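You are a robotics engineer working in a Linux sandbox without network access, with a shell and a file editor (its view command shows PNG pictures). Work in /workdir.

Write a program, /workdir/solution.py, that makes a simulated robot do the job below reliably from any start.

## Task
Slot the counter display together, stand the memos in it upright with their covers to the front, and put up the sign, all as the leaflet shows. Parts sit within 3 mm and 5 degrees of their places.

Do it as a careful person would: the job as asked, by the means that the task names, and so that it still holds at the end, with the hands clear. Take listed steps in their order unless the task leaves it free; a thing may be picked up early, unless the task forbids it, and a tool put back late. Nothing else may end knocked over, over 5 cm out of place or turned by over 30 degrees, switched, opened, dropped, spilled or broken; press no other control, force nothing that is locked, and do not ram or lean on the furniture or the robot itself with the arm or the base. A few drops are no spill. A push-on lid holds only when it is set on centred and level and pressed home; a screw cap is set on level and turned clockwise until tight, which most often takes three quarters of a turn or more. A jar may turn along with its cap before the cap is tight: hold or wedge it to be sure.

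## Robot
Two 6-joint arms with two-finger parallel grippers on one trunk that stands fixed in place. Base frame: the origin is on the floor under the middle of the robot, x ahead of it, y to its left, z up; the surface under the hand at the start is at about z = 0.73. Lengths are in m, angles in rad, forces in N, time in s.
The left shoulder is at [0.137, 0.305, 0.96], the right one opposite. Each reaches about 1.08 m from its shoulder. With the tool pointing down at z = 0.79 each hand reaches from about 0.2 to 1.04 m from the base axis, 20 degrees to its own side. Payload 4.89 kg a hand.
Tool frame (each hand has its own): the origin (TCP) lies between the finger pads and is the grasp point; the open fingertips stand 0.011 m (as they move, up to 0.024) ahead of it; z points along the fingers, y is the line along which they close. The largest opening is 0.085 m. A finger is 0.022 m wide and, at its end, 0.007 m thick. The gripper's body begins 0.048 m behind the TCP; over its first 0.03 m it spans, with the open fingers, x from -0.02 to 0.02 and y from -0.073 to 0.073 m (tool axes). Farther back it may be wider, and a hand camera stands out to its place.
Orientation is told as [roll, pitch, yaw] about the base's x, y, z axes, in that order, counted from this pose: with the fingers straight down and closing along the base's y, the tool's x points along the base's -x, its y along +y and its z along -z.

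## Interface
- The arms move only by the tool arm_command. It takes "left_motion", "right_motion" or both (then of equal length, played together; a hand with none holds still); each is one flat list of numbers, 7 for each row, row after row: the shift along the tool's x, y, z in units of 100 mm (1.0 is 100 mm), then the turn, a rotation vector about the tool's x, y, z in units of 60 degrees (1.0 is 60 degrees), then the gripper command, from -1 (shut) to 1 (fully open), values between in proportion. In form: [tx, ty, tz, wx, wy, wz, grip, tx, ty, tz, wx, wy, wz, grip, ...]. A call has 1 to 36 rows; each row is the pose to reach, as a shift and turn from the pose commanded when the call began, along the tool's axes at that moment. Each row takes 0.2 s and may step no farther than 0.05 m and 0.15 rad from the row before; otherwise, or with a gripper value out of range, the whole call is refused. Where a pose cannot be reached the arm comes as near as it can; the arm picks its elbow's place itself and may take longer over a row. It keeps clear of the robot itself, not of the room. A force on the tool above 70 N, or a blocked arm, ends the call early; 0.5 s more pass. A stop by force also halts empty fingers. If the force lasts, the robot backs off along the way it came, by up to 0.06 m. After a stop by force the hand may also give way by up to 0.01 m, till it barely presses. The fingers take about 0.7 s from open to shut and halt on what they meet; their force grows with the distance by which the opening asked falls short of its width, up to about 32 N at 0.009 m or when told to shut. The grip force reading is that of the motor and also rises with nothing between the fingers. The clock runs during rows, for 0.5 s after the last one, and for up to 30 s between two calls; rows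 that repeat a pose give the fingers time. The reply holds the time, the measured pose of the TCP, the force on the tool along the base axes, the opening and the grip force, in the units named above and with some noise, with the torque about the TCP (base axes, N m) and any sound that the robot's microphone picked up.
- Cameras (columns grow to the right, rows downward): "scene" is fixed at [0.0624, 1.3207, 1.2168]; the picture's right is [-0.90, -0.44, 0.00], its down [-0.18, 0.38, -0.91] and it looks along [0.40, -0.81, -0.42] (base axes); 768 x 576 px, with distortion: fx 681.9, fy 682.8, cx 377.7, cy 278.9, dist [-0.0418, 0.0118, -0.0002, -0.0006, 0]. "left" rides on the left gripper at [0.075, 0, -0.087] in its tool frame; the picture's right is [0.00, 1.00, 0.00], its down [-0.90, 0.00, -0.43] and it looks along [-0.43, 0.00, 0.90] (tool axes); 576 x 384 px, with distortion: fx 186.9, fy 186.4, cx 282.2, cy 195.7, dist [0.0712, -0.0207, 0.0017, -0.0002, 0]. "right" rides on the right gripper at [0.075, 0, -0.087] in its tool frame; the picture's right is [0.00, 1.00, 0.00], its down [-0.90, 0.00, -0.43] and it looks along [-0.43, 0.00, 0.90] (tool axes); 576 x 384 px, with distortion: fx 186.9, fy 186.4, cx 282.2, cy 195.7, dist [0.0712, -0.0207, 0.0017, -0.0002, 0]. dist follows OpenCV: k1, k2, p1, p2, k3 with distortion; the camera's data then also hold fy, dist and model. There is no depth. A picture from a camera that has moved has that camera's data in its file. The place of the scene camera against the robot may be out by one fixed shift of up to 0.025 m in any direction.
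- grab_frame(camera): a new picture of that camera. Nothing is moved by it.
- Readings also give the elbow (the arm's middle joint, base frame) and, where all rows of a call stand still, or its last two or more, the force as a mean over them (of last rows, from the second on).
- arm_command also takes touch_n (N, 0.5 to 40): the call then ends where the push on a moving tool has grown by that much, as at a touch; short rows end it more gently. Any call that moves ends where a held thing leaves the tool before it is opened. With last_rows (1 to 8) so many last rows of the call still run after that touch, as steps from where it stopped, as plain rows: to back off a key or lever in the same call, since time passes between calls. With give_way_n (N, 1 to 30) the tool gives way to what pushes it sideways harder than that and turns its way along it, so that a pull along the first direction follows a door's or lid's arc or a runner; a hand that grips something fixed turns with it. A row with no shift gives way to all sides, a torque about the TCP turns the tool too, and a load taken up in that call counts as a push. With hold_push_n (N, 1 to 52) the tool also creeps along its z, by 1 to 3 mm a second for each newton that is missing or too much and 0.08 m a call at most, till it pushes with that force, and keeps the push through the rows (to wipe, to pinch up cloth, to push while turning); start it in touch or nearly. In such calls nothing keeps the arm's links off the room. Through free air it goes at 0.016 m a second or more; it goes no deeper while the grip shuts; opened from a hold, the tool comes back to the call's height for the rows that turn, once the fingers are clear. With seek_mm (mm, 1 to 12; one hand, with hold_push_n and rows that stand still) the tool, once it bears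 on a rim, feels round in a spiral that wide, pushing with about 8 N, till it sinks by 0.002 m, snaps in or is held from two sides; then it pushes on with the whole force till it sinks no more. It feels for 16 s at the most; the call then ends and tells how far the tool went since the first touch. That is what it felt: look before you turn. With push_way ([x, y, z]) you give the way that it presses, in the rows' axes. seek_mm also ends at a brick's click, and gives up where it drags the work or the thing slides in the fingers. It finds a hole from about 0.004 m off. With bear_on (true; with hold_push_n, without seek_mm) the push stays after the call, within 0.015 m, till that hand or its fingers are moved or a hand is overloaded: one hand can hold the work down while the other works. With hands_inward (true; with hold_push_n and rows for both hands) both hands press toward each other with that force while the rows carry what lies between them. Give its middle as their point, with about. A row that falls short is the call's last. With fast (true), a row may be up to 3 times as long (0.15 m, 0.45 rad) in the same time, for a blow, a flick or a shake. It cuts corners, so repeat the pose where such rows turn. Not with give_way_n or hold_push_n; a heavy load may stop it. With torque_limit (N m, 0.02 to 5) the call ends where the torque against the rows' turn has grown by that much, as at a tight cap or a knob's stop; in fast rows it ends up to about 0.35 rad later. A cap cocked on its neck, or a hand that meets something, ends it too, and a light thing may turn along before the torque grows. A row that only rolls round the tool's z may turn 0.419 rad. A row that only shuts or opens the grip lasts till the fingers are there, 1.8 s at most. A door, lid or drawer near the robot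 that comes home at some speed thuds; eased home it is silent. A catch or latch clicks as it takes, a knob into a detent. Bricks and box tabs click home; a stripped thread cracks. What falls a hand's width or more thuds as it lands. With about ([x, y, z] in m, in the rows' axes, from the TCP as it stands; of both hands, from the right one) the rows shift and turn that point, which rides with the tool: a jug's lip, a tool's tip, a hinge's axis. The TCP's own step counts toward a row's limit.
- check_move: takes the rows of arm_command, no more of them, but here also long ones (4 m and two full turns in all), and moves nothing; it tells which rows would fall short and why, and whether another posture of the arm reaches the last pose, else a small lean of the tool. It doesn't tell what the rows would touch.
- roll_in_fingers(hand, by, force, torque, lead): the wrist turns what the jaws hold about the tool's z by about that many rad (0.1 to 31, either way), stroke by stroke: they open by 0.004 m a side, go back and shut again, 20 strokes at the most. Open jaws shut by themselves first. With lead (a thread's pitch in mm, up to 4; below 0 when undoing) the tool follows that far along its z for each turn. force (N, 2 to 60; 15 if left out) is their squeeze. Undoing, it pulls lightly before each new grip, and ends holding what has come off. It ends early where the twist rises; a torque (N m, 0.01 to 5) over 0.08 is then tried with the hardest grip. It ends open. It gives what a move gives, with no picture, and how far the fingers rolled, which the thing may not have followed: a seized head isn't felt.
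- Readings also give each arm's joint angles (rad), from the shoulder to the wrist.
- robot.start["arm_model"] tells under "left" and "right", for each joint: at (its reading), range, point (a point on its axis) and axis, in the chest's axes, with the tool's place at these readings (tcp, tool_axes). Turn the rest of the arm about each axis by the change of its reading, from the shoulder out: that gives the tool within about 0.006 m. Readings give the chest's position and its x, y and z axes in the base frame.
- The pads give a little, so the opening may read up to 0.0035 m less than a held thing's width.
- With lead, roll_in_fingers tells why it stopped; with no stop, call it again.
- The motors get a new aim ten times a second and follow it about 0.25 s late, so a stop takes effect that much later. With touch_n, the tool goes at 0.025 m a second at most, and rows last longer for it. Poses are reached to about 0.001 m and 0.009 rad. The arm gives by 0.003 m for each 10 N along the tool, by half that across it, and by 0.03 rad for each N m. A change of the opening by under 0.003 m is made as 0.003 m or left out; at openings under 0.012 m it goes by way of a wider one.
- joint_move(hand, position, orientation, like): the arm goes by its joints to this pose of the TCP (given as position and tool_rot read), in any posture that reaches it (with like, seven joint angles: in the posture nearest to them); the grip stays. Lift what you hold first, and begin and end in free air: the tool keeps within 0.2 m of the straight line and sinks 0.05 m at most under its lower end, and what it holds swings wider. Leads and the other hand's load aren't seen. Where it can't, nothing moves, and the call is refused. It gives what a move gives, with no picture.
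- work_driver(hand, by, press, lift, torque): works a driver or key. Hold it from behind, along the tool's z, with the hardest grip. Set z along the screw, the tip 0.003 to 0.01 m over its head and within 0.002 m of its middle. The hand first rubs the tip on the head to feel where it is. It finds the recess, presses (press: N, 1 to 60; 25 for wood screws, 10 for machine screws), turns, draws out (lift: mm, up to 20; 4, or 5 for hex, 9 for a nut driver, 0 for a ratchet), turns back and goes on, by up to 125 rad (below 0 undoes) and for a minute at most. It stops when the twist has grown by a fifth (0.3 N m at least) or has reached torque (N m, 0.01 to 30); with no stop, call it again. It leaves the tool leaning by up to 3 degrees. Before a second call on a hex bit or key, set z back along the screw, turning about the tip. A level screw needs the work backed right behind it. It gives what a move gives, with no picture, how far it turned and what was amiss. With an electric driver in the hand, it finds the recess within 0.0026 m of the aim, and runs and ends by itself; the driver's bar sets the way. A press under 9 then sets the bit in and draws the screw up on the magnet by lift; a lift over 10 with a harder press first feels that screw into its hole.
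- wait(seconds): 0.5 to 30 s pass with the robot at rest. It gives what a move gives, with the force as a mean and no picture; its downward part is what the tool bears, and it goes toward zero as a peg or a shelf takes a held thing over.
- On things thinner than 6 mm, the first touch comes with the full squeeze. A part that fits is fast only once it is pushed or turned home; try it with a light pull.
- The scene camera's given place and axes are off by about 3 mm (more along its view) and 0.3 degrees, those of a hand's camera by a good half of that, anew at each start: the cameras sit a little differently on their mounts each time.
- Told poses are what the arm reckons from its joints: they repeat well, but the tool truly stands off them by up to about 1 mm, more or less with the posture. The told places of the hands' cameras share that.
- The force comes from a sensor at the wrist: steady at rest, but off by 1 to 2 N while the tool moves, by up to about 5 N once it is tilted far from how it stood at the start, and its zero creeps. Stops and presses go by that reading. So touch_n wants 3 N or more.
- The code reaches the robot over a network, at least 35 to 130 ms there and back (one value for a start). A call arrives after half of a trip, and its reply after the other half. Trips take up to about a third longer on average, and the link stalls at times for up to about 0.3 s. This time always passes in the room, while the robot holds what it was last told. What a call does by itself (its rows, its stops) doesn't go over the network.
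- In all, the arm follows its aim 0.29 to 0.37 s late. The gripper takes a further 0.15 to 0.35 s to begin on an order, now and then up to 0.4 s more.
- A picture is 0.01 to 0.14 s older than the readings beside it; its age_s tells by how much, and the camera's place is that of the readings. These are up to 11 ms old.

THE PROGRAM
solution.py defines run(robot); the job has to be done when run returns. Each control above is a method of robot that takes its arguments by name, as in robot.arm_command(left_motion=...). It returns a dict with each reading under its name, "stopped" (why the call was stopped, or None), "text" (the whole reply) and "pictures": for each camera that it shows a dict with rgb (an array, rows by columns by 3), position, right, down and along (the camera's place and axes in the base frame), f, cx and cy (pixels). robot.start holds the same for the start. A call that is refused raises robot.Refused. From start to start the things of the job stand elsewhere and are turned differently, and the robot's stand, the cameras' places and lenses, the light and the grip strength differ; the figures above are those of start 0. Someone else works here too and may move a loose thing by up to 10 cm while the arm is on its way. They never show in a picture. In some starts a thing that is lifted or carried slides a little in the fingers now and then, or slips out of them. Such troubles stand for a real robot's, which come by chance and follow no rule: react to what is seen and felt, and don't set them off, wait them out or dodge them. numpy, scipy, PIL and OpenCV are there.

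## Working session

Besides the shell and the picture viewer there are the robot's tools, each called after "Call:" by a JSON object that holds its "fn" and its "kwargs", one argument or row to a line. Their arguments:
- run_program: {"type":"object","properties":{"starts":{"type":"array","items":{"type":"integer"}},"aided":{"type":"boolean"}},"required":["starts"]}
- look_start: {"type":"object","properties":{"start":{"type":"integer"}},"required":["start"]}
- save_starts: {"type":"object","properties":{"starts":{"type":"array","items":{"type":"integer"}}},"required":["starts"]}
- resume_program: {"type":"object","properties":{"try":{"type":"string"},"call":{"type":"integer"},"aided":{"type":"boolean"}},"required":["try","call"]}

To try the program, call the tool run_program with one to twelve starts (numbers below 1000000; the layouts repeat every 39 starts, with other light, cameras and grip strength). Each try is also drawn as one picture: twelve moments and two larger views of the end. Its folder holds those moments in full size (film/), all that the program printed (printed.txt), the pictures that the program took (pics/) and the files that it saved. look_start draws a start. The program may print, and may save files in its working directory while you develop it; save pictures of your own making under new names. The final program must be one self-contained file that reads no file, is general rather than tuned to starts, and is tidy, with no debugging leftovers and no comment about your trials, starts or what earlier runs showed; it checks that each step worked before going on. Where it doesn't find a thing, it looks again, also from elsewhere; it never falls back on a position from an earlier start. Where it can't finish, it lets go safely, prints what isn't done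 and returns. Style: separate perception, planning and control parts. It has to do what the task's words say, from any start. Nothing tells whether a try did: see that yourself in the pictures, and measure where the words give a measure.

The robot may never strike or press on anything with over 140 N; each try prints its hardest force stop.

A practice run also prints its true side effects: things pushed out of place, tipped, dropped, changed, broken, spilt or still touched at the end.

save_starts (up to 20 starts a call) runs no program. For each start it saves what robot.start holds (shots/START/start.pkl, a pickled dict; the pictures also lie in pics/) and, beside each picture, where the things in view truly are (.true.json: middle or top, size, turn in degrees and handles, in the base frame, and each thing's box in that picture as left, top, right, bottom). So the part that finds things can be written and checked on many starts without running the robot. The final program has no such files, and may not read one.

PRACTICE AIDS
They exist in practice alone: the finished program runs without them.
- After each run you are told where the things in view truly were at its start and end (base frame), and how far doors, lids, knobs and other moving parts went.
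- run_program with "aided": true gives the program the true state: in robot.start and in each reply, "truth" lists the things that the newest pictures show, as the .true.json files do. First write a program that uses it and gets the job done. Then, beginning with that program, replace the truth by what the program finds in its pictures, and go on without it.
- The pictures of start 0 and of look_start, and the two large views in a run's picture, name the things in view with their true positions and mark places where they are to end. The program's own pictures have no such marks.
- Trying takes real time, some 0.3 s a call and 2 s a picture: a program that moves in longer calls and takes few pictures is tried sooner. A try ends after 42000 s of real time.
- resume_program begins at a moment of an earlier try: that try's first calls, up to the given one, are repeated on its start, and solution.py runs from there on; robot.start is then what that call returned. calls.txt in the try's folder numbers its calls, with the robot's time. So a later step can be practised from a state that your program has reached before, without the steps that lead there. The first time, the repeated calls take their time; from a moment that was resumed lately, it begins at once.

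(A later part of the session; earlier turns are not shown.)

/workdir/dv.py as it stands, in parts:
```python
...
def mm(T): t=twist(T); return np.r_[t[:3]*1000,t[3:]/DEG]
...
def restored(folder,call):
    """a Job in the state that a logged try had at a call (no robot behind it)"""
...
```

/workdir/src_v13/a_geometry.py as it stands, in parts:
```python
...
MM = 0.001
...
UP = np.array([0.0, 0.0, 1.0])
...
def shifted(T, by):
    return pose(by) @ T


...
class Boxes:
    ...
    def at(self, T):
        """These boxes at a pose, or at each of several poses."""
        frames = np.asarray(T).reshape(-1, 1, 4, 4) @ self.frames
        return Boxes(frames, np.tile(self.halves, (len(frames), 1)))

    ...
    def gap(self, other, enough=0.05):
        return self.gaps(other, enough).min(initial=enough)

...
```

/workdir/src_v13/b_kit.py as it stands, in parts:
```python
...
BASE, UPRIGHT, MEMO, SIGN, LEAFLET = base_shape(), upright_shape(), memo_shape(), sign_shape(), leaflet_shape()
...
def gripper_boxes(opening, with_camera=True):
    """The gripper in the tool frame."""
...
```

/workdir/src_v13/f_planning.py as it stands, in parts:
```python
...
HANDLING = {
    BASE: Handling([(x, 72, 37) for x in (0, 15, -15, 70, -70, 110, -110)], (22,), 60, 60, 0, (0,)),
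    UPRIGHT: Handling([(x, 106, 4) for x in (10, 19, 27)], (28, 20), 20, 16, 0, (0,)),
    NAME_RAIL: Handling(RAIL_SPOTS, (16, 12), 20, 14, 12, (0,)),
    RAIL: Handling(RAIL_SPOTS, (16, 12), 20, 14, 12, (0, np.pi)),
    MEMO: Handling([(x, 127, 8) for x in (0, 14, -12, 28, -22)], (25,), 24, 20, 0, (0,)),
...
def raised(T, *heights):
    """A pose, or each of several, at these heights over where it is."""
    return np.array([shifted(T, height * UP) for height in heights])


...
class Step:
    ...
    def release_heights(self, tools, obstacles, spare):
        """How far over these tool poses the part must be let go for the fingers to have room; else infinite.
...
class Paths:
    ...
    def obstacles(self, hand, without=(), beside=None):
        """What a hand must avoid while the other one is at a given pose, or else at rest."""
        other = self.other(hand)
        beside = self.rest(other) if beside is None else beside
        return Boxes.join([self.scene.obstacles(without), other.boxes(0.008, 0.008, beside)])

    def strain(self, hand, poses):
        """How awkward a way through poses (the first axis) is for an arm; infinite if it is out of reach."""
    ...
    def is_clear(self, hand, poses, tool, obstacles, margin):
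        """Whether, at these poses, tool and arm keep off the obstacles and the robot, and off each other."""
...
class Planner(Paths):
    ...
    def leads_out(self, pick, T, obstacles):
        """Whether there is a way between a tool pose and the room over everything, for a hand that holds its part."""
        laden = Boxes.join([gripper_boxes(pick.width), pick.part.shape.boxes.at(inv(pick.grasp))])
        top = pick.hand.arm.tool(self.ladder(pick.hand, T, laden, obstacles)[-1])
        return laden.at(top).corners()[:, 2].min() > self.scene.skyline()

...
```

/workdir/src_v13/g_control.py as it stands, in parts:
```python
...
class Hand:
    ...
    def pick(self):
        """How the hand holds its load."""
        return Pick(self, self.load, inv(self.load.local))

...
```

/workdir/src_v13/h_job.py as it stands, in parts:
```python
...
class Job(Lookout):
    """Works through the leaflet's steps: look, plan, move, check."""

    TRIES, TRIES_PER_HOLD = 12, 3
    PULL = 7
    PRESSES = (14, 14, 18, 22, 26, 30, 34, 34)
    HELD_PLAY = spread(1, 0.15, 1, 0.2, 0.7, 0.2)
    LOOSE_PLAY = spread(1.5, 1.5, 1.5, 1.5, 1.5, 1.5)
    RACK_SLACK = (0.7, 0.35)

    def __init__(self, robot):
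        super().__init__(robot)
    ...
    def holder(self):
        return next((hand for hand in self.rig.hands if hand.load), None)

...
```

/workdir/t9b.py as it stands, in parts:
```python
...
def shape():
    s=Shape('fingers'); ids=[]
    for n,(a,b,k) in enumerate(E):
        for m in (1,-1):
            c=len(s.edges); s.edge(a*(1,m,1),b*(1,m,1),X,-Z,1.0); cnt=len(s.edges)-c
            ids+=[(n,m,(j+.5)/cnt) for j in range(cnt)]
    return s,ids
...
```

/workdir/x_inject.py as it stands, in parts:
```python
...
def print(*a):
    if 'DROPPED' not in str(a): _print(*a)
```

View /workdir/v/a.jpg

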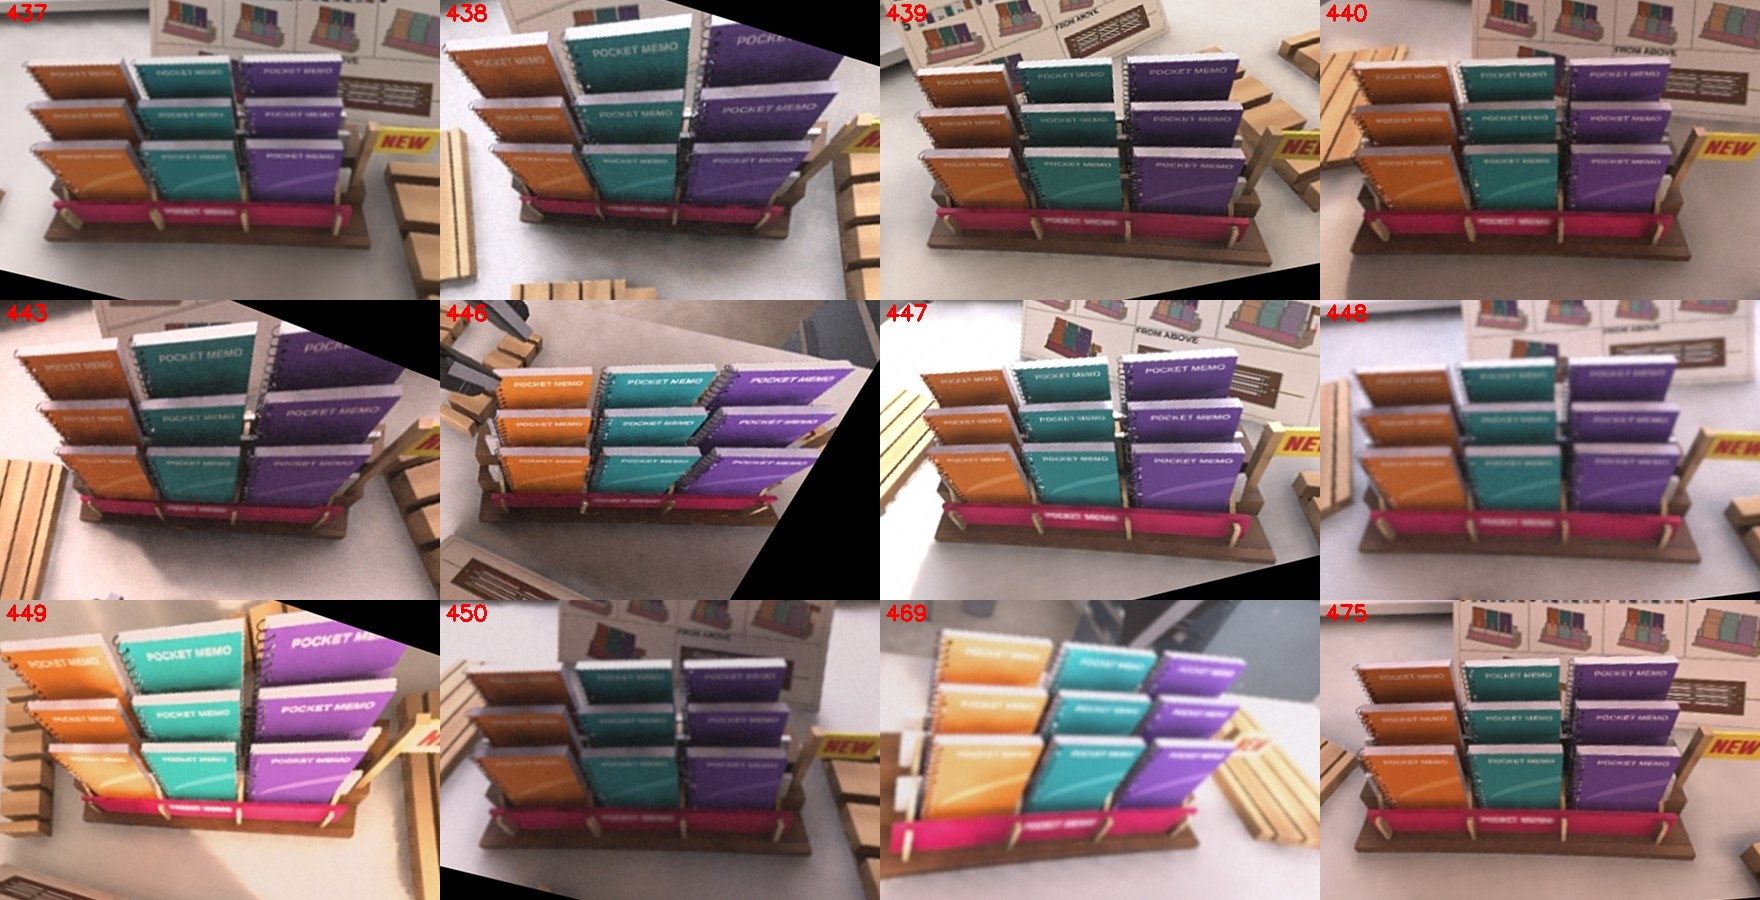

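```bash
cd /workdir && sed -n '/== sign/,$p' runs/033_start449/notes.txt | grep -E "locate|TROUBLE|==|DROP|lost|sits|slid|pressed" | cut -c1-200 | awk 'NR<=9 || /TROUBLE|==|DROP|lost|sits|slid|pressed|^\[(894|899|904|1055|1060|1111|1115)\]/' | cut -c1-190
```

```text
[782] == sign left [  0.     0.   125.96   0.   180.     0.  ]
[804] locate sign 0.75 0.70 [ 2.23  0.45 -0.09 -0.17 -0.44 -0.28] 0.61/111 0.81/148 0.83/88
[808] locate sign 0.65 0.61 [ 1.1  -0.01 -0.23  0.13  0.43 -0.15] 0.66/43 0.00/0 0.55/8
[808] TROUBLE sign the part cannot be brought to its seat as it is held
[818] locate sign 0.38 0.76 [-6.81 -0.09 -2.71 -0.08  1.42  0.26] 0.83/108 0.78/170 0.00/0
[822] locate sign 0.79 0.75 [ 1.21 -0.07 -0.27  0.06 -0.27  0.19] 0.84/106 0.78/171 0.69/32
[829] locate sign 0.81 0.77 [-0.52 -0.03  0.03 -0.02  0.14 -0.04] 0.84/107 0.80/171 0.77/16
[833] locate sign 0.80 0.76 [ 0.31 -0.12  0.57 -0.01  0.04  0.11] 0.82/105 0.80/171 0.72/16
[841] locate sign 0.81 0.77 [ 0.34 -0.02 -0.36  0.02 -0.11  0.01] 0.84/106 0.80/171 0.71/32
[872] TROUBLE sign the part has to be taken anew
[873] == sign left [  0.     0.   125.96 180.    -0.     0.  ]
[894] locate sign 0.56 0.74 [ 2.57  0.04 -0.26  0.21  3.61 -0.25] 0.72/128 0.82/149 0.82/81
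[894] TROUBLE sign the part cannot be brought to its seat as it is held
[904] locate sign 0.61 0.67 [-2.87  0.09 -3.15  0.01  1.5   0.12] 0.74/127 0.70/207 0.69/33
[1014] TROUBLE sign the part does not go back into its rack
[1034] TROUBLE sign the part has to be taken anew
[1035] == sign left [   1.09    0.    125.8    -0.   -164.     -0.  ]
[1055] locate sign 0.51 0.74 [-1.81  0.37 -4.6  -0.07  5.53 -0.25] 0.67/87 0.81/158 0.82/92
[1055] TROUBLE sign the part cannot be brought to its seat as it is held
[1090] TROUBLE sign the part has to be taken anew
[1091] == sign left [   1.09   -0.    125.8  -178.25    0.     25.05]
[1111] locate sign 0.64 0.65 [-2.84 -0.13 16.81  0.02  7.1  -0.24] 0.71/142 0.59/129 0.83/66
[1111] TROUBLE sign the part cannot be brought to its seat as it is held
[1132] TROUBLE sign the part has to be taken anew
[1133] == sign left [  0.     0.   125.96   0.   180.     0.  ]
[1145] TROUBLE sign the sign has left the fingers
[1145] DROP sign [329.8  412.48 774.38  -0.97  -2.61 -71.3 ]
[1162] lost part 0.38 0.56 [330.61 410.98 752.8    1.51   1.16 -75.86]
[1162] == sign left [  0.     0.   125.96 180.    -0.     0.  ]
[1190] slid 14.00 [-0.32 -0.19 13.22  0.17  0.22  0.22] [-1.1  0.5 -0.5] 0.70
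[1194] slid -4.00 [-0.61  0.06 -0.82  0.2   0.52  0.08] [-0.9  0.4  1.2] 0.40
[1199] sits sign 0.76 [ 1.12 -0.21  0.05] 0.44 [0.37 1.08 0.51]
```

```bash
cd /workdir && grep -n "def \|^class " src/f_planning.py; sed -n '/^Fit = /,/^class Step/p' src/f_planning.py | head -70; sed -n '/    def setting(/,/    def meeting(/p' src/f_planning.py
```

```text
60:class Pick(namedtuple("Pick", "hand part grasp")):
64:    def by_edges(self):
68:    def from_top(self):
72:    def width(self):
79:    def opening(self):
83:    def fingers(self):
88:def pointing(place, yaw=0.0, tilt=0.0):
106:def is_loose(part):
110:def squared(part):
116:def raised(T, *heights):
121:def backed(T, *distances):
127:def grasps(shape, shallow=False):
139:def loose_grasps(shape, by_edges=True):
156:class Step:
162:    def __init__(self, name, shape, colour, seat, entry, display):
170:    def way_in(self, height):
182:    def release_heights(self, tools, obstacles, spare):
196:    def grasps(self):
203:def leaflet_steps():
218:class Paths:
227:    def __init__(self, scene, hands):
230:    def other(self, hand):
233:    def rest(self, hand):
236:    def obstacles(self, hand, without=(), beside=None):
242:    def strain(self, hand, poses):
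251:    def is_clear(self, hand, poses, tool, obstacles, margin):
261:    def highest(self, hand, T, height, least=0.0):
267:    def ladder(self, hand, T, tool, obstacles):
274:    def next_rung(self, hand, T, tool, obstacles):
287:    def climb(self, hand):
291:    def route(self, hand, goal):
302:        def is_free(postures, boxes, margin):
318:    def viewpoints(self, hand, points, distances, worth, obstacles):
339:    def overview(self, points, toward, distance):
343:        def worth(eye):
351:    def watch_route(self, worker, part, poses, tools):
358:        def worth(eye):
369:class Planner(Paths):
376:    def seat_strain(self, hand, step, base_poses, holds):
380:    def can_take(self, pick, graze=0.0):
389:    def leads_out(self, pick, T, obstacles):
395:    def setting(self, pick, step, spare=False, seats=()):
412:    def fetch(self, step, parts, tight=False):
442:    def pressing(self, part, x, depth):
461:    def dragging(self, part):
487:    def meeting(self, pick, step, relay):
503:    def exchange(self, pick, costs, holds, will_do):
528:    def bare_spot(self, hand):
540:    def effort(self, steps, base_poses):
558:    def base_picks(self):
570:    def base_ways(self, moves):
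576:    def base_tools(self, pick, ways):
580:    def open_moves(self, moves, picks):
598:    def base_move(self, steps):
Fit = namedtuple("Fit", "slack push halts steer lifts engaged snug play search")
UNSTEERED, LENGTHWISE, ALONG_FACE, IN_PLANE = np.array([[0, 0, 0, 0, 0, 0], [1, 0, 0, 0, 0, 0],
                                                        [1, 0, 0, 0, 1, 0], [1, 0, 1, 0, 1, 0]])
RAIL_FIT = Fit((0.5, 0.6), 9, (28, 14), LENGTHWISE, 0, 37, True,
               spread(0.3, 0.3, 0.5, 0.4, 0.15, 0.05), spread(0, 0, 20, 0, 4, 0))
FITS = {
    UPRIGHT: Fit((0.7, 0.4), 13, (45, 22, 11), ALONG_FACE, 3, 4.5, True,
                 spread(0.4, 0.3, 0.5, 0.5, 0.3, 0.3), spread(6, 0, 12, 0, 7, 0)),
    NAME_RAIL: RAIL_FIT,
    RAIL: RAIL_FIT,
    MEMO: Fit((0.6, 0.9), 4, (28,), ALONG_FACE, 0, 2.5, False,
              spread(1, 2, 0.5, 2, 0.3, 1), spread(0, 4, 12, 5, 5, 0)),
    SIGN: Fit((0.5, 0.5), 7, (14,), UNSTEERED, 0, 14, False,
              spread(0.4, 0.4, 0.7, 1, 1, 3), spread(0, 0, 14, 3, 3, 0)),
}
# Where a part is aimed, along and through its face, each further time that it has not gone into a slot.
NUDGES = ((0, 0), (0, 0), (0, 1), (0, -1), (1, 0), (-1, 0), (0, 0), (0, 2), (0, -2))

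Setting = namedtuple("Setting", "seat early")


class Pick(namedtuple("Pick", "hand part grasp")):
    """A hand, a part, and the tool's pose in the part's frame."""

    @property
    def by_edges(self):
        return abs(self.grasp[1, 1]) < 0.7

    @property
    def from_top(self):
        return self.grasp[2, 2] < -0.4 and not self.by_edges

    @property
    def width(self):
        """The part's width between the fingers."""
        if self.by_edges:
            return GIRTHS[self.part.shape].size[abs(self.grasp[:3, 1]).argmax()] * MM
        return HANDLING[self.part.shape].spots[0][2] * MM

    @property
    def opening(self):
        """The opening of the fingers on their way in."""
        return min(self.width + 0.012, WIDEST) if self.by_edges else HANDLING[self.part.shape].approach * MM

    def fingers(self):
        """The room that the gripper needs, open and shut."""
        return Boxes.join([gripper_boxes(self.opening), gripper_boxes(self.width).grown(-0.0013)])


def pointing(place, yaw=0.0, tilt=0.0):
    """A tool pose with the fingers down, then tilted forward, then turned about the vertical."""
    return standing(*place, yaw) @ pose(turn=(0, -tilt, 0)) @ pose(turn=FINGERS_DOWN)


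# The turns in which a part may be held out to the other hand, and those from which a hand's camera may look.
HELD_OUT = [Rotation.from_euler("xyz", angles, degrees=True).as_matrix()
            for angles in itertools.product((0, -45, 45), (0, -25, 25, -50, 50), range(0, 360, 20))]
OUTLOOKS = np.array([[pointing((0, 0, 0), yaw * DEG, tilt * DEG) @ pose(turn=roll * DEG * Z)
                      for roll in range(0, 360, 30)]
                     for tilt, every in ((0, 360), (15, 30), (30, 20), (45, 15), (60, 15), (72, 15))
                     for yaw in range(0, 360, every)])
# The steps of a hand that cannot rise straight, the best first: toward its shoulder, aside and up.
RUNG_SHIFTS = MM * np.array([(pull * np.cos(aside), pull * np.sin(aside), rise)
                             for rise, pulls in ((12, (3, -3, 6, -6, 9, 12, -12, 16, 20, 26, 32, 39)), (0, (20,)))
                             for pull in pulls for aside in np.array((0, 30, -30, 60, -60, 82, -82)) * DEG])


def is_loose(part):
    return part.parent is None and part.shape is not BASE

    def setting(self, pick, step, spare=False, seats=()):
        """How a part that is held like this goes to the step's seat, or to one of those given; None if it cannot."""
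        if not pick.from_top:
            return None
        base, margin, options = self.scene.stands[BASE].pose, 0.0012 if spare else 0.0003, []
        for seat in seats or [step.seat @ standing(0, 0, 0, turn) for turn in HANDLING[step.shape].turns]:
            home, obstacles = base @ seat @ pick.grasp, self.obstacles(pick.hand, [pick.part])
            early = step.release_heights(home[None], obstacles, spare)[0]
            way = raised(home, min(early, step.entry), step.entry + 0.008)
            leaning = base @ seat @ step.way_in(step.entry + 0.008) @ pick.grasp
            strain = self.strain(pick.hand, np.array([*way, leaning]))
            if (strain < (self.EASY if spare else self.HARD - 1) and early < np.inf
                    and self.is_clear(pick.hand, way, gripper_boxes(0.008), obstacles, margin)
                    and self.leads_out(pick, way[-1], obstacles)):
                options.append((strain + early / 0.006, Setting(seat, early)))
        return min(options, key=lambda option: option[0])[1] if options else None

    def fetch(self, step, parts, tight=False):
        """The best way to take one of these parts so that it gets to the step's seat; or None.

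        A part that lies loose comes first. Grasps like those already tried for this step count as worse.
        In a tight spot the fingers may take a shallow hold or one from the side, and graze what is next to the part.
        """
        base, options = self.scene.stands[BASE].pose, []
        for part, hand in itertools.product(parts, self.hands):
            loose = is_loose(part)
            tried = [pick.grasp for pick in step.picks if pick.hand is hand]
            habit = 1.5 * (hand.duty is not WORKING) - (self.HOPELESS if loose else abs(part.seat[1, 3]) / 0.05)
            costs, holds = grasps(step.shape, shallow=True) if loose or tight else step.grasps
            costs = costs + self.seat_strain(hand, step, base, holds)
            ways = [(costs, standing(0, 0, 0, turn) @ holds, 0) for turn in HANDLING[step.shape].turns]
            costs, holds = loose_grasps(step.shape, loose) if loose or tight else grasps(step.shape)
            counts = (1, 2) if loose or tight else (1,) * (step.shape in RAILS)
            ways += [(costs + handovers * self.HANDOVER, holds, handovers) for handovers in counts]
            for costs, holds, handovers in ways:
                costs = costs + habit + self.strain(hand, raised(squared(part) @ holds, 0, self.LIFT))
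                costs += 1.5 * sum(norm(holds - grasp, axis=(1, 2)) < 0.3 for grasp in tried)
                options += [(costs[k], Pick(hand, part, holds[k]), handovers) for k in np.nonzero(costs < np.inf)[0]]
        meetings = Counter()
        for _, pick, handovers in sorted(options, key=lambda option: option[0]):
            kind = pick.hand, is_loose(pick.part), handovers
            if meetings[kind] < 12 and self.can_take(pick, 0.003 * tight):
                meetings[kind] += handovers > 0
                if self.meeting(pick, step, handovers > 1) if handovers else self.setting(pick, step, spare=True):
                    return pick
        return None

    def pressing(self, part, x, depth):
        """A hand and a tool pose with the shut fingertips across a part's top, near a spot along it, to go so deep."""
        tips, options = gripper_boxes(0), []
        ways = list(itertools.product(HANDLING[part.shape].spots, range(-48, 49, 8), (-30, 0, 30, 150, 180, 210)))
        tools = np.array([part.pose @ pointing((spot * MM, 0, top * MM), yaw * DEG, tilt * DEG)
                          @ pose((-11 * MM * np.sign(tilt), 0, -finger_tip(0) * MM))
                          for (spot, top, _), tilt, yaw in ways])
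        costs = np.array([abs(spot - x / MM) / 20 + abs(tilt) / 12 + 2 * (yaw % 180 == 0)
                          for (spot, _, _), tilt, yaw in ways])
        for hand in self.hands:
            effort = costs + self.strain(hand, raised(tools, -depth, 0.02)) + 3 * (hand.duty is not WORKING)
            effort += 0.3 * abs(hand.arm.joints(tools) - hand.joints)[:, 5]
            options += [(effort[k], hand, tools[k]) for k in np.nonzero(effort < np.inf)[0]]
        for _, hand, tool in sorted(options, key=lambda option: option[0]):
            beside = self.other(hand).pose if hand.duty is WORKING else None
            if self.is_clear(hand, raised(tool, -depth, 0, 0.02), tips, self.obstacles(hand, [part], beside), 0.0015):
                return hand, tool
        return None

    def dragging(self, part):
        """For a part that lies hemmed in: a hand, a pose with its shut tips on the part, and a shift that frees it."""
        shape, things, table = part.shape, self.scene.obstacles([part]), self.scene.footprint()
        solid, middle = Boxes.join([things, self.ROOM]), carry(part.pose, shape.middle)
        holds = [hold for hold in loose_grasps(shape)[1] if (part.pose @ hold)[2, 2] < -0.9 and abs(hold[1, 1]) < 0.7]
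        if not holds:
            return None
        fingers, probe = Pick(None, part, holds[0]).fingers(), Boxes([pose(middle)], [1e-4 * np.ones(3)])
        size, tips = GIRTHS[shape].size, gripper_boxes(0)
        face = middle + unit(part.pose[:3, 1] / part.pose[2, 1]) * size[1] * MM / 2 + finger_tip(0) * MM * UP
        for distance, angle in itertools.product((0.02, 0.035, 0.05, 0.07, 0.1), np.arange(0, 360, 30) * DEG):
            shift = distance * standing(0, 0, 0, angle + heading(part.pose))[:3, 0]
            way = np.array([pose(share * shift) for share in (0, 0.25, 0.5, 0.75, 1)])
            if (part.boxes.gaps_at(way, things).min() < min(part.boxes.gap(things), 0) - 0.001
                    or probe.at(way[-1]).gap(solid) > probe.gap(solid) + 0.002
                    or cv2.pointPolygonTest(table, (middle + shift)[:2].tolist(), True) < 0
                    or fingers.gaps_at(way[-1] @ part.pose @ holds, things.grown(0.0015), 0.01).max() < 0.002):
                continue
            for aside, yaw, hand in itertools.product((0, -0.02, 0.02, -0.04, 0.04), range(0, 360, 30), self.hands):
                tool = pointing(face + aside * part.pose[:3, np.argmax(size)], heading(part.pose) + yaw * DEG)
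                tools = np.concatenate([way @ tool, raised(way[[0, -1]] @ tool, self.LIFT)[0]])
                if (self.strain(hand, tools) < self.EASY
                        and self.is_clear(hand, tools, tips, self.obstacles(hand, [part]), 0.002)):
                    return hand, tool, shift
        return None

    def meeting(self, pick, step, relay):
```

```bash
cd /workdir && python3 - <<'E'
import cv2,glob
f=sorted(glob.glob('runs/033_start446/film/*')); print(f[-3:])
im=cv2.imread('runs/033_start446/film.png'); print(im.shape); h=im.shape[0]; c=im[int(h*.55):]; s=1200/c.shape[1]; cv2.imwrite('v/b.jpg',cv2.resize(c,None,fx=s,fy=s,interpolation=cv2.INTER_AREA),[1,90])
E
grep -E "sits sign|review sign" runs/033_*/notes.txt | cut -c1-120
```

```text
['runs/033_start446/film/09_1451s.png', 'runs/033_start446/film/10_1512s.png', 'runs/033_start446/film/11_1545s.png']
(1000, 1280, 3)
runs/033_start437/notes.txt:[794] sits sign 0.74 [ 2.25  0.33 -0.36] 0.38 [-0.01  2.11 -0.13]
runs/033_start437/notes.txt:[800] review sign 0.77 421
runs/033_start438/notes.txt:[827] sits sign 0.79 [ 2.71  0.25 -1.05] -0.20 [0.39 2.33 0.14]
runs/033_start438/notes.txt:[833] review sign 0.70 439
runs/033_start439/notes.txt:[783] sits sign 0.76 [ 2.63  0.15 -0.47] 0.30 [0.34 2.15 0.13]
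runs/033_start439/notes.txt:[789] review sign 0.77 442
runs/033_start440/notes.txt:[802] sits sign 0.77 [ 2.85 -0.49 -0.14] 0.52 [-0.18  1.89 -0.31]
runs/033_start440/notes.txt:[809] review sign 0.79 461
runs/033_start443/notes.txt:[820] sits sign 0.78 [ 2.65 -0.43 -0.68] 0.17 [0.48 2.32 0.41]
runs/033_start443/notes.txt:[826] review sign 0.73 396
runs/033_start446/notes.txt:[874] sits sign 0.78 [ 2.67 -0.28 -0.65] 0.01 [-0.02  1.92  0.39]
runs/033_start446/notes.txt:[880] review sign 0.76 238
runs/033_start447/notes.txt:[834] sits sign 0.77 [ 2.38 -0.01 -0.26] 0.33 [ 0.27  1.64 -0.17]
runs/033_start447/notes.txt:[841] review sign 0.72 367
runs/033_start448/notes.txt:[817] sits sign 0.73 [ 3.29 -0.05  0.37] 1.17 [-0.    2.28 -0.08]
runs/033_start448/notes.txt:[824] review sign 0.73 485
runs/033_start449/notes.txt:[1199] sits sign 0.76 [ 1.12 -0.21  0.05] 0.44 [0.37 1.08 0.51]
runs/033_start449/notes.txt:[1206] review sign 0.75 321
runs/033_start450/notes.txt:[955] sits sign 0.62 [ 2.34  0.46 -0.01] 0.85 [0.43 2.35 1.03]
runs/033_start450/notes.txt:[961] review sign 0.65 362
runs/033_start469/notes.txt:[842] sits sign 0.57 [ 2.79  0.15 -0.64] 0.23 [-0.46  2.37  0.19]
runs/033_start469/notes.txt:[848] review sign 0.54 391
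runs/033_start475/notes.txt:[765] sits sign 0.78 [ 2.54 -0.56 -1.55] -0.91 [-0.05  1.84 -0.2 ]
runs/033_start475/notes.txt:[772] review sign 0.78 382
```

View /workdir/v/b.jpg

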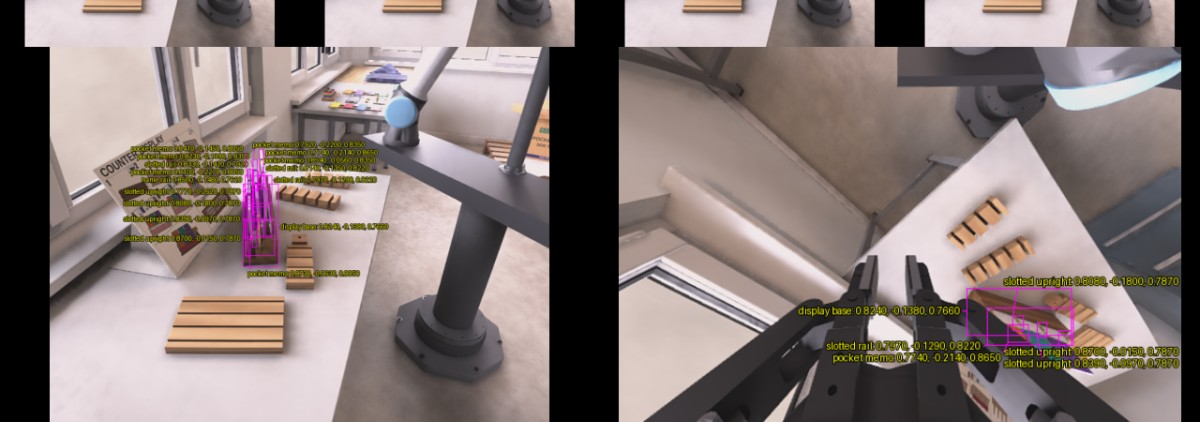

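```bash
cd /workdir && export OMP_NUM_THREADS=1; ulimit -v 1400000; sed -n '/^class Step/,/^def leaflet_steps/p' src/f_planning.py; sed -n '/    def leads_out/,/    def setting/p' src/f_planning.py; sed -n '/^HANDLING/,/^}/p' src/f_planning.py; cat > t97.py <<'E'
from dv import *
import dv,sys
f='033_start449'
for call in (808,894,1055,1111):
    job=restored(f,call); S=job.scene; P=job.planner; hand=job.holder(); step=next(s for s in job.steps if not s.done); pick=hand.pick()
    base=S.stands[BASE].pose; home=base@step.seat@pick.grasp; ob=P.obstacles(hand,[pick.part]); early=step.release_heights(home[None],ob,False)[0]
    way=raised(home,min(early,step.entry),step.entry+.008)
    print(call,mm(pick.grasp),'early',early,'strain',P.strain(hand,way),'clear',P.is_clear(hand,way,gripper_boxes(.008),ob,.0003),'leads',P.leads_out(pick,way[-1],ob))
    for b in S.bodies:
        if b is not pick.part:
            g=[gripper_boxes(o).at(shifted(home,h*MM*UP)).gap(b.boxes)*1000 for o in (.008,HANDLING[SIGN].release*MM) for h in (0,6,12)]
            if min(g)<4: print('   ',b.shape.name,b.colour,mm(b.local)[:3],np.array(g))
E
python3 t97.py
```

```text
class Step:
    """One step of the leaflet: a kind of part and its seat in the base's frame.

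    Entry is the height over its seat at which the part first meets the display as it then stands.
    """

    def __init__(self, name, shape, colour, seat, entry, display):
        self.name, self.shape, self.colour = name, shape, colour
        self.seat, self.entry, self.display = seat, entry, display
        self.part, self.home, self.picks, self.nudges = None, seat, [], itertools.cycle(NUDGES)
        self.taken = 0  # the attempt at which the part was last taken
        self.relay = False  # whether the part may be passed to the other hand and back
        self.stuck = self.done = False

    def way_in(self, height):
        """The part's pose at a height over its seat, in the seat's frame.

        An upright leans forward and slides down the back of its slot, so as to clear the low ledge in front.
        """
        if self.shape is not UPRIGHT:
            return pose(height * UP)
        heel = 36.5 * MM * X
        back = np.interp(height / MM, (0, 5, 40, 58), (0, 1, 1, -1)) * MM
        lean = np.interp(height / MM, (0.5, 6), (0, -1.5)) * DEG
        return pose(heel + back * X + height * UP, lean * Y) @ pose(-heel)

    def release_heights(self, tools, obstacles, spare):
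        """How far over these tool poses the part must be let go for the fingers to have room; else infinite.

        With spare, some room is kept for the errors of a grasp that is still to be made.
        """
        how, (margin, over) = HANDLING[self.shape], (0.0012, 0) if spare else (0.0003, 2)
        fingers = gripper_boxes(how.release * MM)
        clear, early = np.ones(len(tools), bool), np.full(len(tools), np.inf)
        for height in np.r_[np.linspace(self.entry + 0.012, 0.02, 4), np.arange(16, -1, -2) * MM]:
            clear[clear] = fingers.gaps_at(shifted(tools[clear], height * UP), obstacles, 2 * margin) > margin
            early[clear] = height
        return np.where(early <= (how.early + over) * MM, early, np.inf)

    @cached_property
    def grasps(self):
        """Those grasps, with their costs, that leave the hand room at the seat."""
        costs, holds = grasps(self.shape)
        costs = costs + self.release_heights(self.seat @ holds, self.display, True) / 0.006
        return costs[costs < np.inf], holds[costs < np.inf]


def leaflet_steps():
    def leads_out(self, pick, T, obstacles):
        """Whether there is a way between a tool pose and the room over everything, for a hand that holds its part."""
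        laden = Boxes.join([gripper_boxes(pick.width), pick.part.shape.boxes.at(inv(pick.grasp))])
        top = pick.hand.arm.tool(self.ladder(pick.hand, T, laden, obstacles)[-1])
        return laden.at(top).corners()[:, 2].min() > self.scene.skyline()

    def setting(self, pick, step, spare=False, seats=()):
HANDLING = {
    BASE: Handling([(x, 72, 37) for x in (0, 15, -15, 70, -70, 110, -110)], (22,), 60, 60, 0, (0,)),
    UPRIGHT: Handling([(x, 106, 4) for x in (10, 19, 27)], (28, 20), 20, 16, 0, (0,)),
    NAME_RAIL: Handling(RAIL_SPOTS, (16, 12), 20, 14, 12, (0,)),
    RAIL: Handling(RAIL_SPOTS, (16, 12), 20, 14, 12, (0, np.pi)),
    MEMO: Handling([(x, 127, 8) for x in (0, 14, -12, 28, -22)], (25,), 24, 20, 0, (0,)),
    SIGN: Handling([(0, 122, 8), (22, 120, 2), (40, 120, 2)], (20, 14), 24, 20, 10, (0,)),
}
808 [ -5.1   -0.37 126.92  -0.9  179.41  -0.09] early 0.01 strain 0.0 clear False leads True
    memo purple [87.95 17.05 72.55] [0.08 0.14 0.7  0.08 0.14 0.7 ]
    memo purple [88.78  0.09 42.36] [-0.35 -0.29 -0.23  4.23  4.65  5.06]
894 [-10.87   0.31 126.32 179.72   0.5    6.08] early inf strain 0.0 clear False leads True
    memo purple [88.17 18.28 72.03] [-9.27 -4.57 -4.33 -9.27 -8.36 -7.96]
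    memo purple [88.32 -0.16 42.02] [-1.64 -1.72 -1.73  3.87  4.27  4.41]
1055 [  -9.83   -0.38  130.63    0.57 -169.99    0.1 ] early inf strain 0.0 clear False leads True
    memo purple [ 87.93 -18.96  12.06] [3.15 3.13 3.1  0.92 0.92 0.92]
    memo purple [87.98 19.38 71.88] [-1.34 -1.34 -1.35 -1.28 -1.29 -1.3 ]
    memo purple [88.74  0.07 42.1 ] [-1.17 -0.31 -0.32  5.05  5.13  5.11]
1111 [  -8.97   -0.12  109.16 -179.36   -0.53   13.97] early inf strain 0.0 clear False leads True
    rail None [-0.13  9.57 71.79] [-4.5  -2.84  1.35 -1.74 -1.73  1.44]
    rail None [ 0.09 28.7  72.81] [8.77 8.76 8.75 2.77 2.76 6.07]
    memo purple [ 87.41 -19.04  12.12] [2.62 3.24 3.21 2.71 2.81 2.81]
    memo purple [87.95 18.74 71.98] [-2.38 -0.55 -0.54 -2.38 -0.52 -0.51]
    memo purple [88.2  -0.2  42.06] [-0.84 -0.85 -0.85  3.54  3.45  3.36]
    upright None [132.    -0.28   3.74] [-3.47 -1.05  4.88 -3.48 -0.94  4.98]
```

```bash
cd /workdir && sed -n '/^def grasps/,/^def loose_grasps/p' src/f_planning.py; grep -B3 -A1 "^Handling" src/f_planning.py; ls runs | grep -cE "^0(2[0-9]|3[0-9])"; for d in runs/02[0-9]_* runs/03*; do grep -hE "^sign:" $d/printed.txt 2>/dev/null | sort | uniq -c | sed "s#^#$d #"; done | cut -c6-120; grep -hE "== sign" runs/03[23]*/notes.txt | awk '{print $5,$6}' | sort | uniq -c | sort -rn | head -5
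```

```text
def grasps(shape, shallow=False):
    """Ways to hold a part by its faces from above: their costs, and the tool's poses in the part's frame."""
    how, costs, poses = HANDLING[shape], [], []
    overlaps = (how.overlaps[0], 15, 10) if shallow else how.overlaps
    for (x, z, thickness), overlap, tilt, flip in itertools.product(how.spots, overlaps, range(-52, 53, 4), (0, np.pi)):
        costs.append(abs(tilt) / 10 + abs(x - how.spots[0][0]) / 30 + (overlaps[0] - overlap) / 4)
        top = pointing((x * MM, TOP_STEP_Y * MM * (shape is BASE), z * MM), flip, tilt * DEG)
        poses.append(top @ pose((0, 0, (overlap - finger_tip(thickness * MM)) * MM)))
    return np.array(costs), np.array(poses)


@lru_cache(maxsize=None)
def loose_grasps(shape, by_edges=True):
# How a kind of part is handled, in millimetres: the spots (x, top, thickness) where it may be held,
# how far the fingers reach down over it, their opening on the way in and on the way out, how far over
# its seat it may be let go, and the turns about the vertical with which it looks the same.
Handling = namedtuple("Handling", "spots overlaps approach release early turns")
RAIL_SPOTS = [(x, 40, 4) for x in (0, 11, -11, 22, -22, 66, -66, 77, -77, 88, -88, 99, -99, 110, -110)]
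109
024_start124       6 sign: the fingers met something
024_start31       1 sign: the sign has left the fingers
024_start8       6 sign: the part is not to be found
025_start325       1 sign: the rail rack was hard to see
025_start335       4 sign: there is no free way for the arm
033_start449       4 sign: the part cannot be brought to its seat as it is held
033_start449       1 sign: the part does not go back into its rack
033_start449       4 sign: the part has to be taken anew
033_start449       1 sign: the sign has left the fingers
     20 [ 0.
      3 [ 21.22
      2 [ 1.09
      1 [ 20.96
      1 [ 20.71
```

```bash
cd /workdir && sed -n '/== purple memo of row 3/,/== sign/p' runs/033_start450/notes.txt | grep -vE "\] (track|stands|settle|STATE|review|locate|watcher|held|aimed|slid)" | cut -c1-150 | head -50; echo; sed -n '/== orange memo of row 2/,/== teal memo of row 2/p' runs/033_start469/notes.txt | grep -E "sits|TROUBLE|lost part|==|DROP" | cut -c1-150
```

```text
[760] == purple memo of row 3 left [  0.     0.   125.96   0.   180.     0.  ]
[766] lean [ 1.55  1.02  0.02  0.63  0.02 -0.12]
[769] gripped 7.90 [-0.4  0.  -0.9] [ 0.45 -0.22  0.08  0.23 -0.02 -0.03]
[771] lifted [-0.6 -0.1 -1.8] 0.66 181 0.66 182
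[772] TROUBLE purple memo of row 3 the memo has left the fingers
[772] DROP memo [ 564.55  -80.98  954.21   -0.14    0.02 -134.53]
[791] fallen memo 0.68 0.68 0.68 0.68 0.68 | 0.62/0.68 0.71/0.68 0.70/0.68 1.26/0.68 0.71/0.68 0.62/0.68 1.26/0.68 0.70/0.68 0.70/0.68 1.26/0.68 0.62/
[791] lost part 0.68 0.18 [ 547.67  -84.88  763.9   -41.47  100.54 -100.73]
[791] == purple memo of row 3 right [  0.    -9.52  55.   -69.28  69.28  69.28]
[794] loose 0.74 [ 0.36 -0.3  -0.66 -0.22  0.11  0.01]
[799] gripped 80.80 [0.  0.2 0.3] [-2.57  0.23  0.25  0.12 -0.29  0.44]
[800] stopped stopped in row 4 (right hand): the held thing left the tool; the commanded pose is now the measured one [ 0.  -1.1 -0.3]
[800] TROUBLE purple memo of row 3 the part is caught
[801] TROUBLE purple memo of row 3 the memo has left the fingers
[801] DROP memo [ 547.2   -84.24  796.16  -40.92  100.85 -100.88]
[820] fallen memo 0.68 0.67 0.67 0.66 0.66 | 0.62/0.68 0.69/0.67 0.68/0.66 1.26/0.66 0.62/0.68 0.69/0.67 0.68/0.66 1.25/0.66 0.68/0.67 0.62/0.68 1.25/
[820] lost part 0.66 0.18 [ 547.27  -84.63  764.32  -41.03  100.55 -101.19]
[820] == purple memo of row 3 right [  0.    -9.52  55.   -69.28 -69.28 -69.28]
[823] loose 0.84 [ 0.41 -0.88 -0.14 -0.16 -0.5   0.03]
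[827] gripped 80.80 [-0.2 -0.1  0.6] [-0.11 -0.42 -0.59 -0.28  0.01 -0.13]
[828] handover [ 740.81   94.69 1052.2   114.73   36.18  119.29] [  0.     0.   125.96 180.    -0.     0.  ]
[829] stopped stopped in row 36 (right hand): the held thing left the tool; the commanded pose is now the measured one [ 0.5 -0.5  0. ]
[830] TROUBLE purple memo of row 3 the memo has left the fingers
[830] DROP memo [ 796.72    4.66 1074.87  -95.19 -105.86   37.78]
[848] fallen memo 0.67 0.67 0.67 0.67 0.67 | 0.47/0.67 0.54/0.66 1.15/0.67 0.59/0.67 0.59/0.67 1.15/0.66 0.55/0.67 0.47/0.67 0.55/0.67 0.47/0.67 0.59/
[848] sits memo 0.24 [ 0.3  -0.43 -0.82] -0.66 [-1.12 -0.08 -0.8 ]
[848] lost part 0.67 0.24 [866.53  10.16 734.15  81.97 -42.39 -42.17]
[848] drag left [ 816.44  -28.89  762.36    8.97 -179.78   -0.  ] [ 8.23 18.23  0.  ]
[851] stopped stopped in row 9 (left hand): the force on the tool changed by as much as was asked; the commanded pose now lies on the row's line, as f
[852] DROP memo [874.75  28.39 734.15  81.97 -42.39 -42.17]
[853] TROUBLE purple memo of row 3 no hand can bring the part to its seat
[872] fallen memo 0.70 0.70 0.69 0.69 0.69 | 0.71/0.70 1.26/0.69 0.47/0.69 0.38/0.68 0.71/0.70 1.26/0.69 0.47/0.69 0.38/0.68 1.26/0.69 0.71/0.70 0.38/
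[872] sits memo 0.27 [-0.06 -0.67  0.07] 0.15 [-0.65 -0.03 -1.05]
[872] lost part 0.69 0.27 [875.94  26.88 734.33  82.21 -42.93 -42.42]
[872] == purple memo of row 3 right [  0.     9.52  12.    69.28 -69.28  69.28]
[877] loose 0.71 [ 0.26 -0.36  0.43 -0.6   0.26  0.18]
[881] gripped 80.80 [-0.4  0.  -0.1] [-1.33 -0.16 -1.44  0.32 -0.11  0.17]
[882] handover [ 742.66   76.04 1012.13  114.83   36.16  119.15] [  0.     0.   125.96 180.    -0.     0.  ]
[893] gripped 8.40 [-1.2  0.1 -1.6] [1.14 0.74 0.8  0.1  0.09 0.05]
[912] stopped stopped in row 22 (left hand): the force on the tool changed by as much as was asked; the commanded pose now lies on the row's line, as 
[920] sits memo 0.79 [-0.21 -0.65  0.32] 0.58 [ 0.53 -0.3   0.16]
[920] == sign left [  0.     0.   125.96   0.   180.     0.  ]

[593] == orange memo of row 2 right [  0.     0.   125.96   0.   180.     0.  ]
[627] sits memo 0.64 [ 0.64 -0.56 -0.17] -0.10 [-0.09 -0.09  0.21]
[627] == teal memo of row 2 right [  0.     0.   125.96   0.   180.     0.  ]
```

```bash
cd /workdir && sed -n '/review upright 1/,$p' runs/033_start469/notes.txt | grep -vE "\] (settle|STATE)" | cut -c1-170 | head -40; grep -h "review" runs/03[23]*/notes.txt | awk '{s=$(NF-1); if ($0 ~ /memo/ && s<0.5) print}' | head -20
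```

```text
[848] review upright 1 0.59 133
[848] review upright 2 0.65 141
[848] review upright 3 0.58 137
[848] review upright 4 0.61 167
[848] review name rail 0.59 237
[848] review rail 1 0.70 29
[848] review rail 2 0.69 80
[848] review rail 3 0.75 437
[848] review orange memo of row 1 0.74 95
[848] review teal memo of row 1 0.69 97
[848] review purple memo of row 1 0.73 138
[848] review orange memo of row 2 0.40 128
[848] review teal memo of row 2 0.70 70
[848] review purple memo of row 2 0.77 137
[848] review orange memo of row 3 0.61 264
[848] review teal memo of row 3 0.61 256
[848] review purple memo of row 3 0.64 281
[848] review sign 0.54 391
[848] watcher [ 30.19 324.73 159.54]
[853] track base 0.66 2110 [ 0.77 -0.02  0.  ] | 0.62 973 [ 0.2  0.  -0.6] | 0.70 491 [-0.6 -0.4 -0.3] | 0.71 1310 [-0.5 -0.1 -1. ]
[853] locate memo 0.48 -1.04 -0.04 -0.08 0.08 -0.08 [ 0.5   0.   -0.   -0.01  0.09 -0.14] 0.64/43 0.83/1 0.10/19
[853] sits memo 0.48 [ 0.92 -2.37 -0.05] 0.35 [ 1.44  0.39 -0.09]
[853] DROP memo [ 735.56 -121.56  771.97    1.18    0.98   49.17]
[853] TROUBLE orange memo of row 2 the part is not to be seen in its place
[860] track base 0.62 3151 [-0.61  0.27  0.  ] | 0.56 1520 [-0.1 -0.1  0.1] | 0.60 949 [ 1.   0.4 -0.9] | 0.72 1283 [-0.2 -0.5 -1.6]
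[872] fallen memo 0.32 0.31 0.31 0.30 0.30 | 0.11/0.32 0.02/0.32 0.03/0.27 -0.08/0.24 -0.00/0.31 0.06/0.31 -0.06/0.23 -0.01/0.23 0.11/0.32 0.08/0.31 0.13/0.21 -0.03/0.21
[872] locate memo 0.53 0.49 0.49 0.45 0.35 0.29 [ 0.16  1.22 -1.07 -0.07  0.06  0.05] 0.62/71 0.00/0 0.00/0 0.43/77 0.00/0 0.49/39 0.60/85 0.47/69
[872] sits memo 0.53 [ 0.23  1.3  -1.07] -1.02 [-0.07  0.06  0.05]
[872] lost part 0.21 0.53 [ 748.24 -278.19  766.98  -25.92   88.3    40.05]
[872] watcher [-110.53  131.2   163.55]
[877] track base 0.64 2765 [ 0.86  0.25 -0.04] | 0.58 1496 [ 0.1 -0.4  0.2] | 0.65 485 [-0.4  0.3 -0.5] | 0.73 1293 [-0.1 -0.  -1.7]
[877] locate memo 0.75 0.71 0.71 0.66 0.32 0.66 [-0.01  0.04  0.25  0.1   0.04  0.08] 0.71/68 0.92/19 0.62/1
[877] sits memo 0.75 [ 0.69 -0.29  0.58] 0.78 [0.6  0.23 0.39]
[880] real 2050.43 cpu 151.55
[848] review orange memo of row 2 0.40 128
```

```bash
cd /workdir && sed -i 's/TRIES, TRIES_PER_HOLD = 12, 3/TRIES, TRIES_PER_HOLD = 18, 3/' src/h_job.py && ./build.sh final && python3 lint.py; rm -rf src_v14; cp -r src src_v14; cp solution.py final_v14.py; awk 'length>120' solution.py | wc -l; grep -nE "note\(|_keep|_force|pickle|open\(|truth|aided|mm\(" solution.py; grep -n "#" solution.py | cut -c1-170; sed -n 1,32p solution.py; sed -n '/    def track/,/    def locate(/p' solution.py; md5sum solution.py
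```

```text
2593 solution.py
unused global run
attrs only stored set()
no doc __init__ 14
no doc __init__ 12
no doc __init__ 10
undefined set()
0
14:# ======================================================================================
15:# Geometry
16:# ======================================================================================
274:# ======================================================================================
275:# The kit: shapes of its parts, and their places as the leaflet shows them.
276:# A part's frame: x along its face, y through it from front to back, z up from its foot.
277:# ======================================================================================
444:# For parts that lie about: a colour with its weight and where it shows (xs, zs), and the pale print on the
445:# front (-1) and the back (1) as (side, x0, x1, z0, z1, paleness).
451:SLANTS = {UPRIGHT: (55,), SIGN: (59,)}  # slanting edges that a part may rest on, in degrees from its x
510:        self.origin = None  # for a part that has been taken: its rack, with its seat and play there
528:# ======================================================================================
529:# Perception
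530:# ======================================================================================
1151:# ======================================================================================
1152:# Planning
1153:# ======================================================================================
1155:# How a kind of part is handled, in millimetres: the spots (x, top, thickness) where it may be held,
1156:# how far the fingers reach down over it, their opening on the way in and on the way out, how far over
1157:# its seat it may be let go, and the turns about the vertical with which it looks the same.
1169:# For a part that lies about, in millimetres: its size, the spots along its length where it may be held across,
1170:# and the axes along which the fingers may then close and point.
1183:# How a kind of part goes into its seat. Heights are in millimetres over the seat.
1184:#   slack: how exactly it is aimed, along and through its face    push: the force that ends its way down
1185:#   halts: the heights at which it is looked at again             steer: the errors that are put right from there on
1186:#   lifts: how often it is eased up a little when it sticks       engaged: the height under which it may be let go
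1187:#   snug: whether it tends to stay high                           play, search: its play in the seat, and how far
1188:#                                                                               round there it is looked for
1204:# Where a part is aimed, along and through its face, each further time that it has not gone into a slot.
1243:# The turns in which a part may be held out to the other hand, and those from which a hand's camera may look.
1250:# The steps of a hand that cannot rise straight, the best first: toward its shoulder, aside and up.
1316:        self.taken = 0  # the attempt at which the part was last taken
1317:        self.relay = False  # whether the part may be passed to the other hand and back
1375:    EASY, HARD = 8, 11  # degrees of strain
1770:# ======================================================================================
1771:# Control
1772:# ======================================================================================
1931:    # Two rounds of looks from high over the table, each look as (hand, x, y, yaw, tilt).
2147:            # Leaning outward, the post wedges in its hole and lifts the light rack.
2374:            # The rail may rest on a tooth beside its notch.
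"""Slot the counter display together, stand the memos in it and put up the sign.

The file has five parts: geometry, the kit, perception, planning and control.
Lengths are in metres, except in the kit's drawings, which are in millimetres.
"""
import itertools
from collections import Counter, namedtuple
from functools import cached_property, lru_cache

import cv2
import numpy as np
from scipy.spatial.transform import Rotation

# ======================================================================================
# Geometry
# ======================================================================================

MM = 0.001
DEG = np.pi / 180
UP = np.array([0.0, 0.0, 1.0])
FINGERS_DOWN = np.diag([-1.0, 1.0, -1.0])
inv = np.linalg.inv
norm = np.linalg.norm


def unit(v):
    v = np.asarray(v, float)
    return v / np.maximum(norm(v, axis=-1, keepdims=True), 1e-12)


def wrap(angle):
    return (angle + np.pi) % (2 * np.pi) - np.pi
    def track(self, views, root, span=spread(10, 6, 0, 0, 0, 1.5)):
        """Bring a stand and what it carries up to date. False if the views do not show it where it was.

        It is moved far along its length, which some views hardly show, only if that fits clearly better.
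        """
        group = self.group(root)
        before = {mover: mover.local for mover in group + [view.mount for view in views]}
        leading = [view for view in views if view.mount.firm] or views

        def restore(state):
            for mover, local in state.items():
                mover.local = local

        def fitted(within):
            restore(before)
            self.fitter.search(leading, group, root, within, tries=2500)
            for view in views:
                if view not in leading:
                    self.fitter.search([view], group, view.mount, spread(3, 3, 3), tries=500)
            self.fit(views, group, (2.0, 1.5, 1.0, 0.7))
            return self.borne_out(views, root).share, {mover: mover.local for mover in before}

        share, after = fitted(span)
        if abs((inv(before[root]) @ root.local)[0, 3]) > 0.003:
            near_share, near = fitted(span * (0, 1, 1, 1, 1, 1))
            if near_share > share - 0.04:
                share, after = near_share, near
        shown = share >= self.good_share[root.shape]
        restore(after if shown else before)
        return shown

    def locate(self, views, part, span, pivot=np.eye(4), others=(), floor=-np.inf):
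184211f22ad8f90de9f512bfff2a8bfd  solution.py
```

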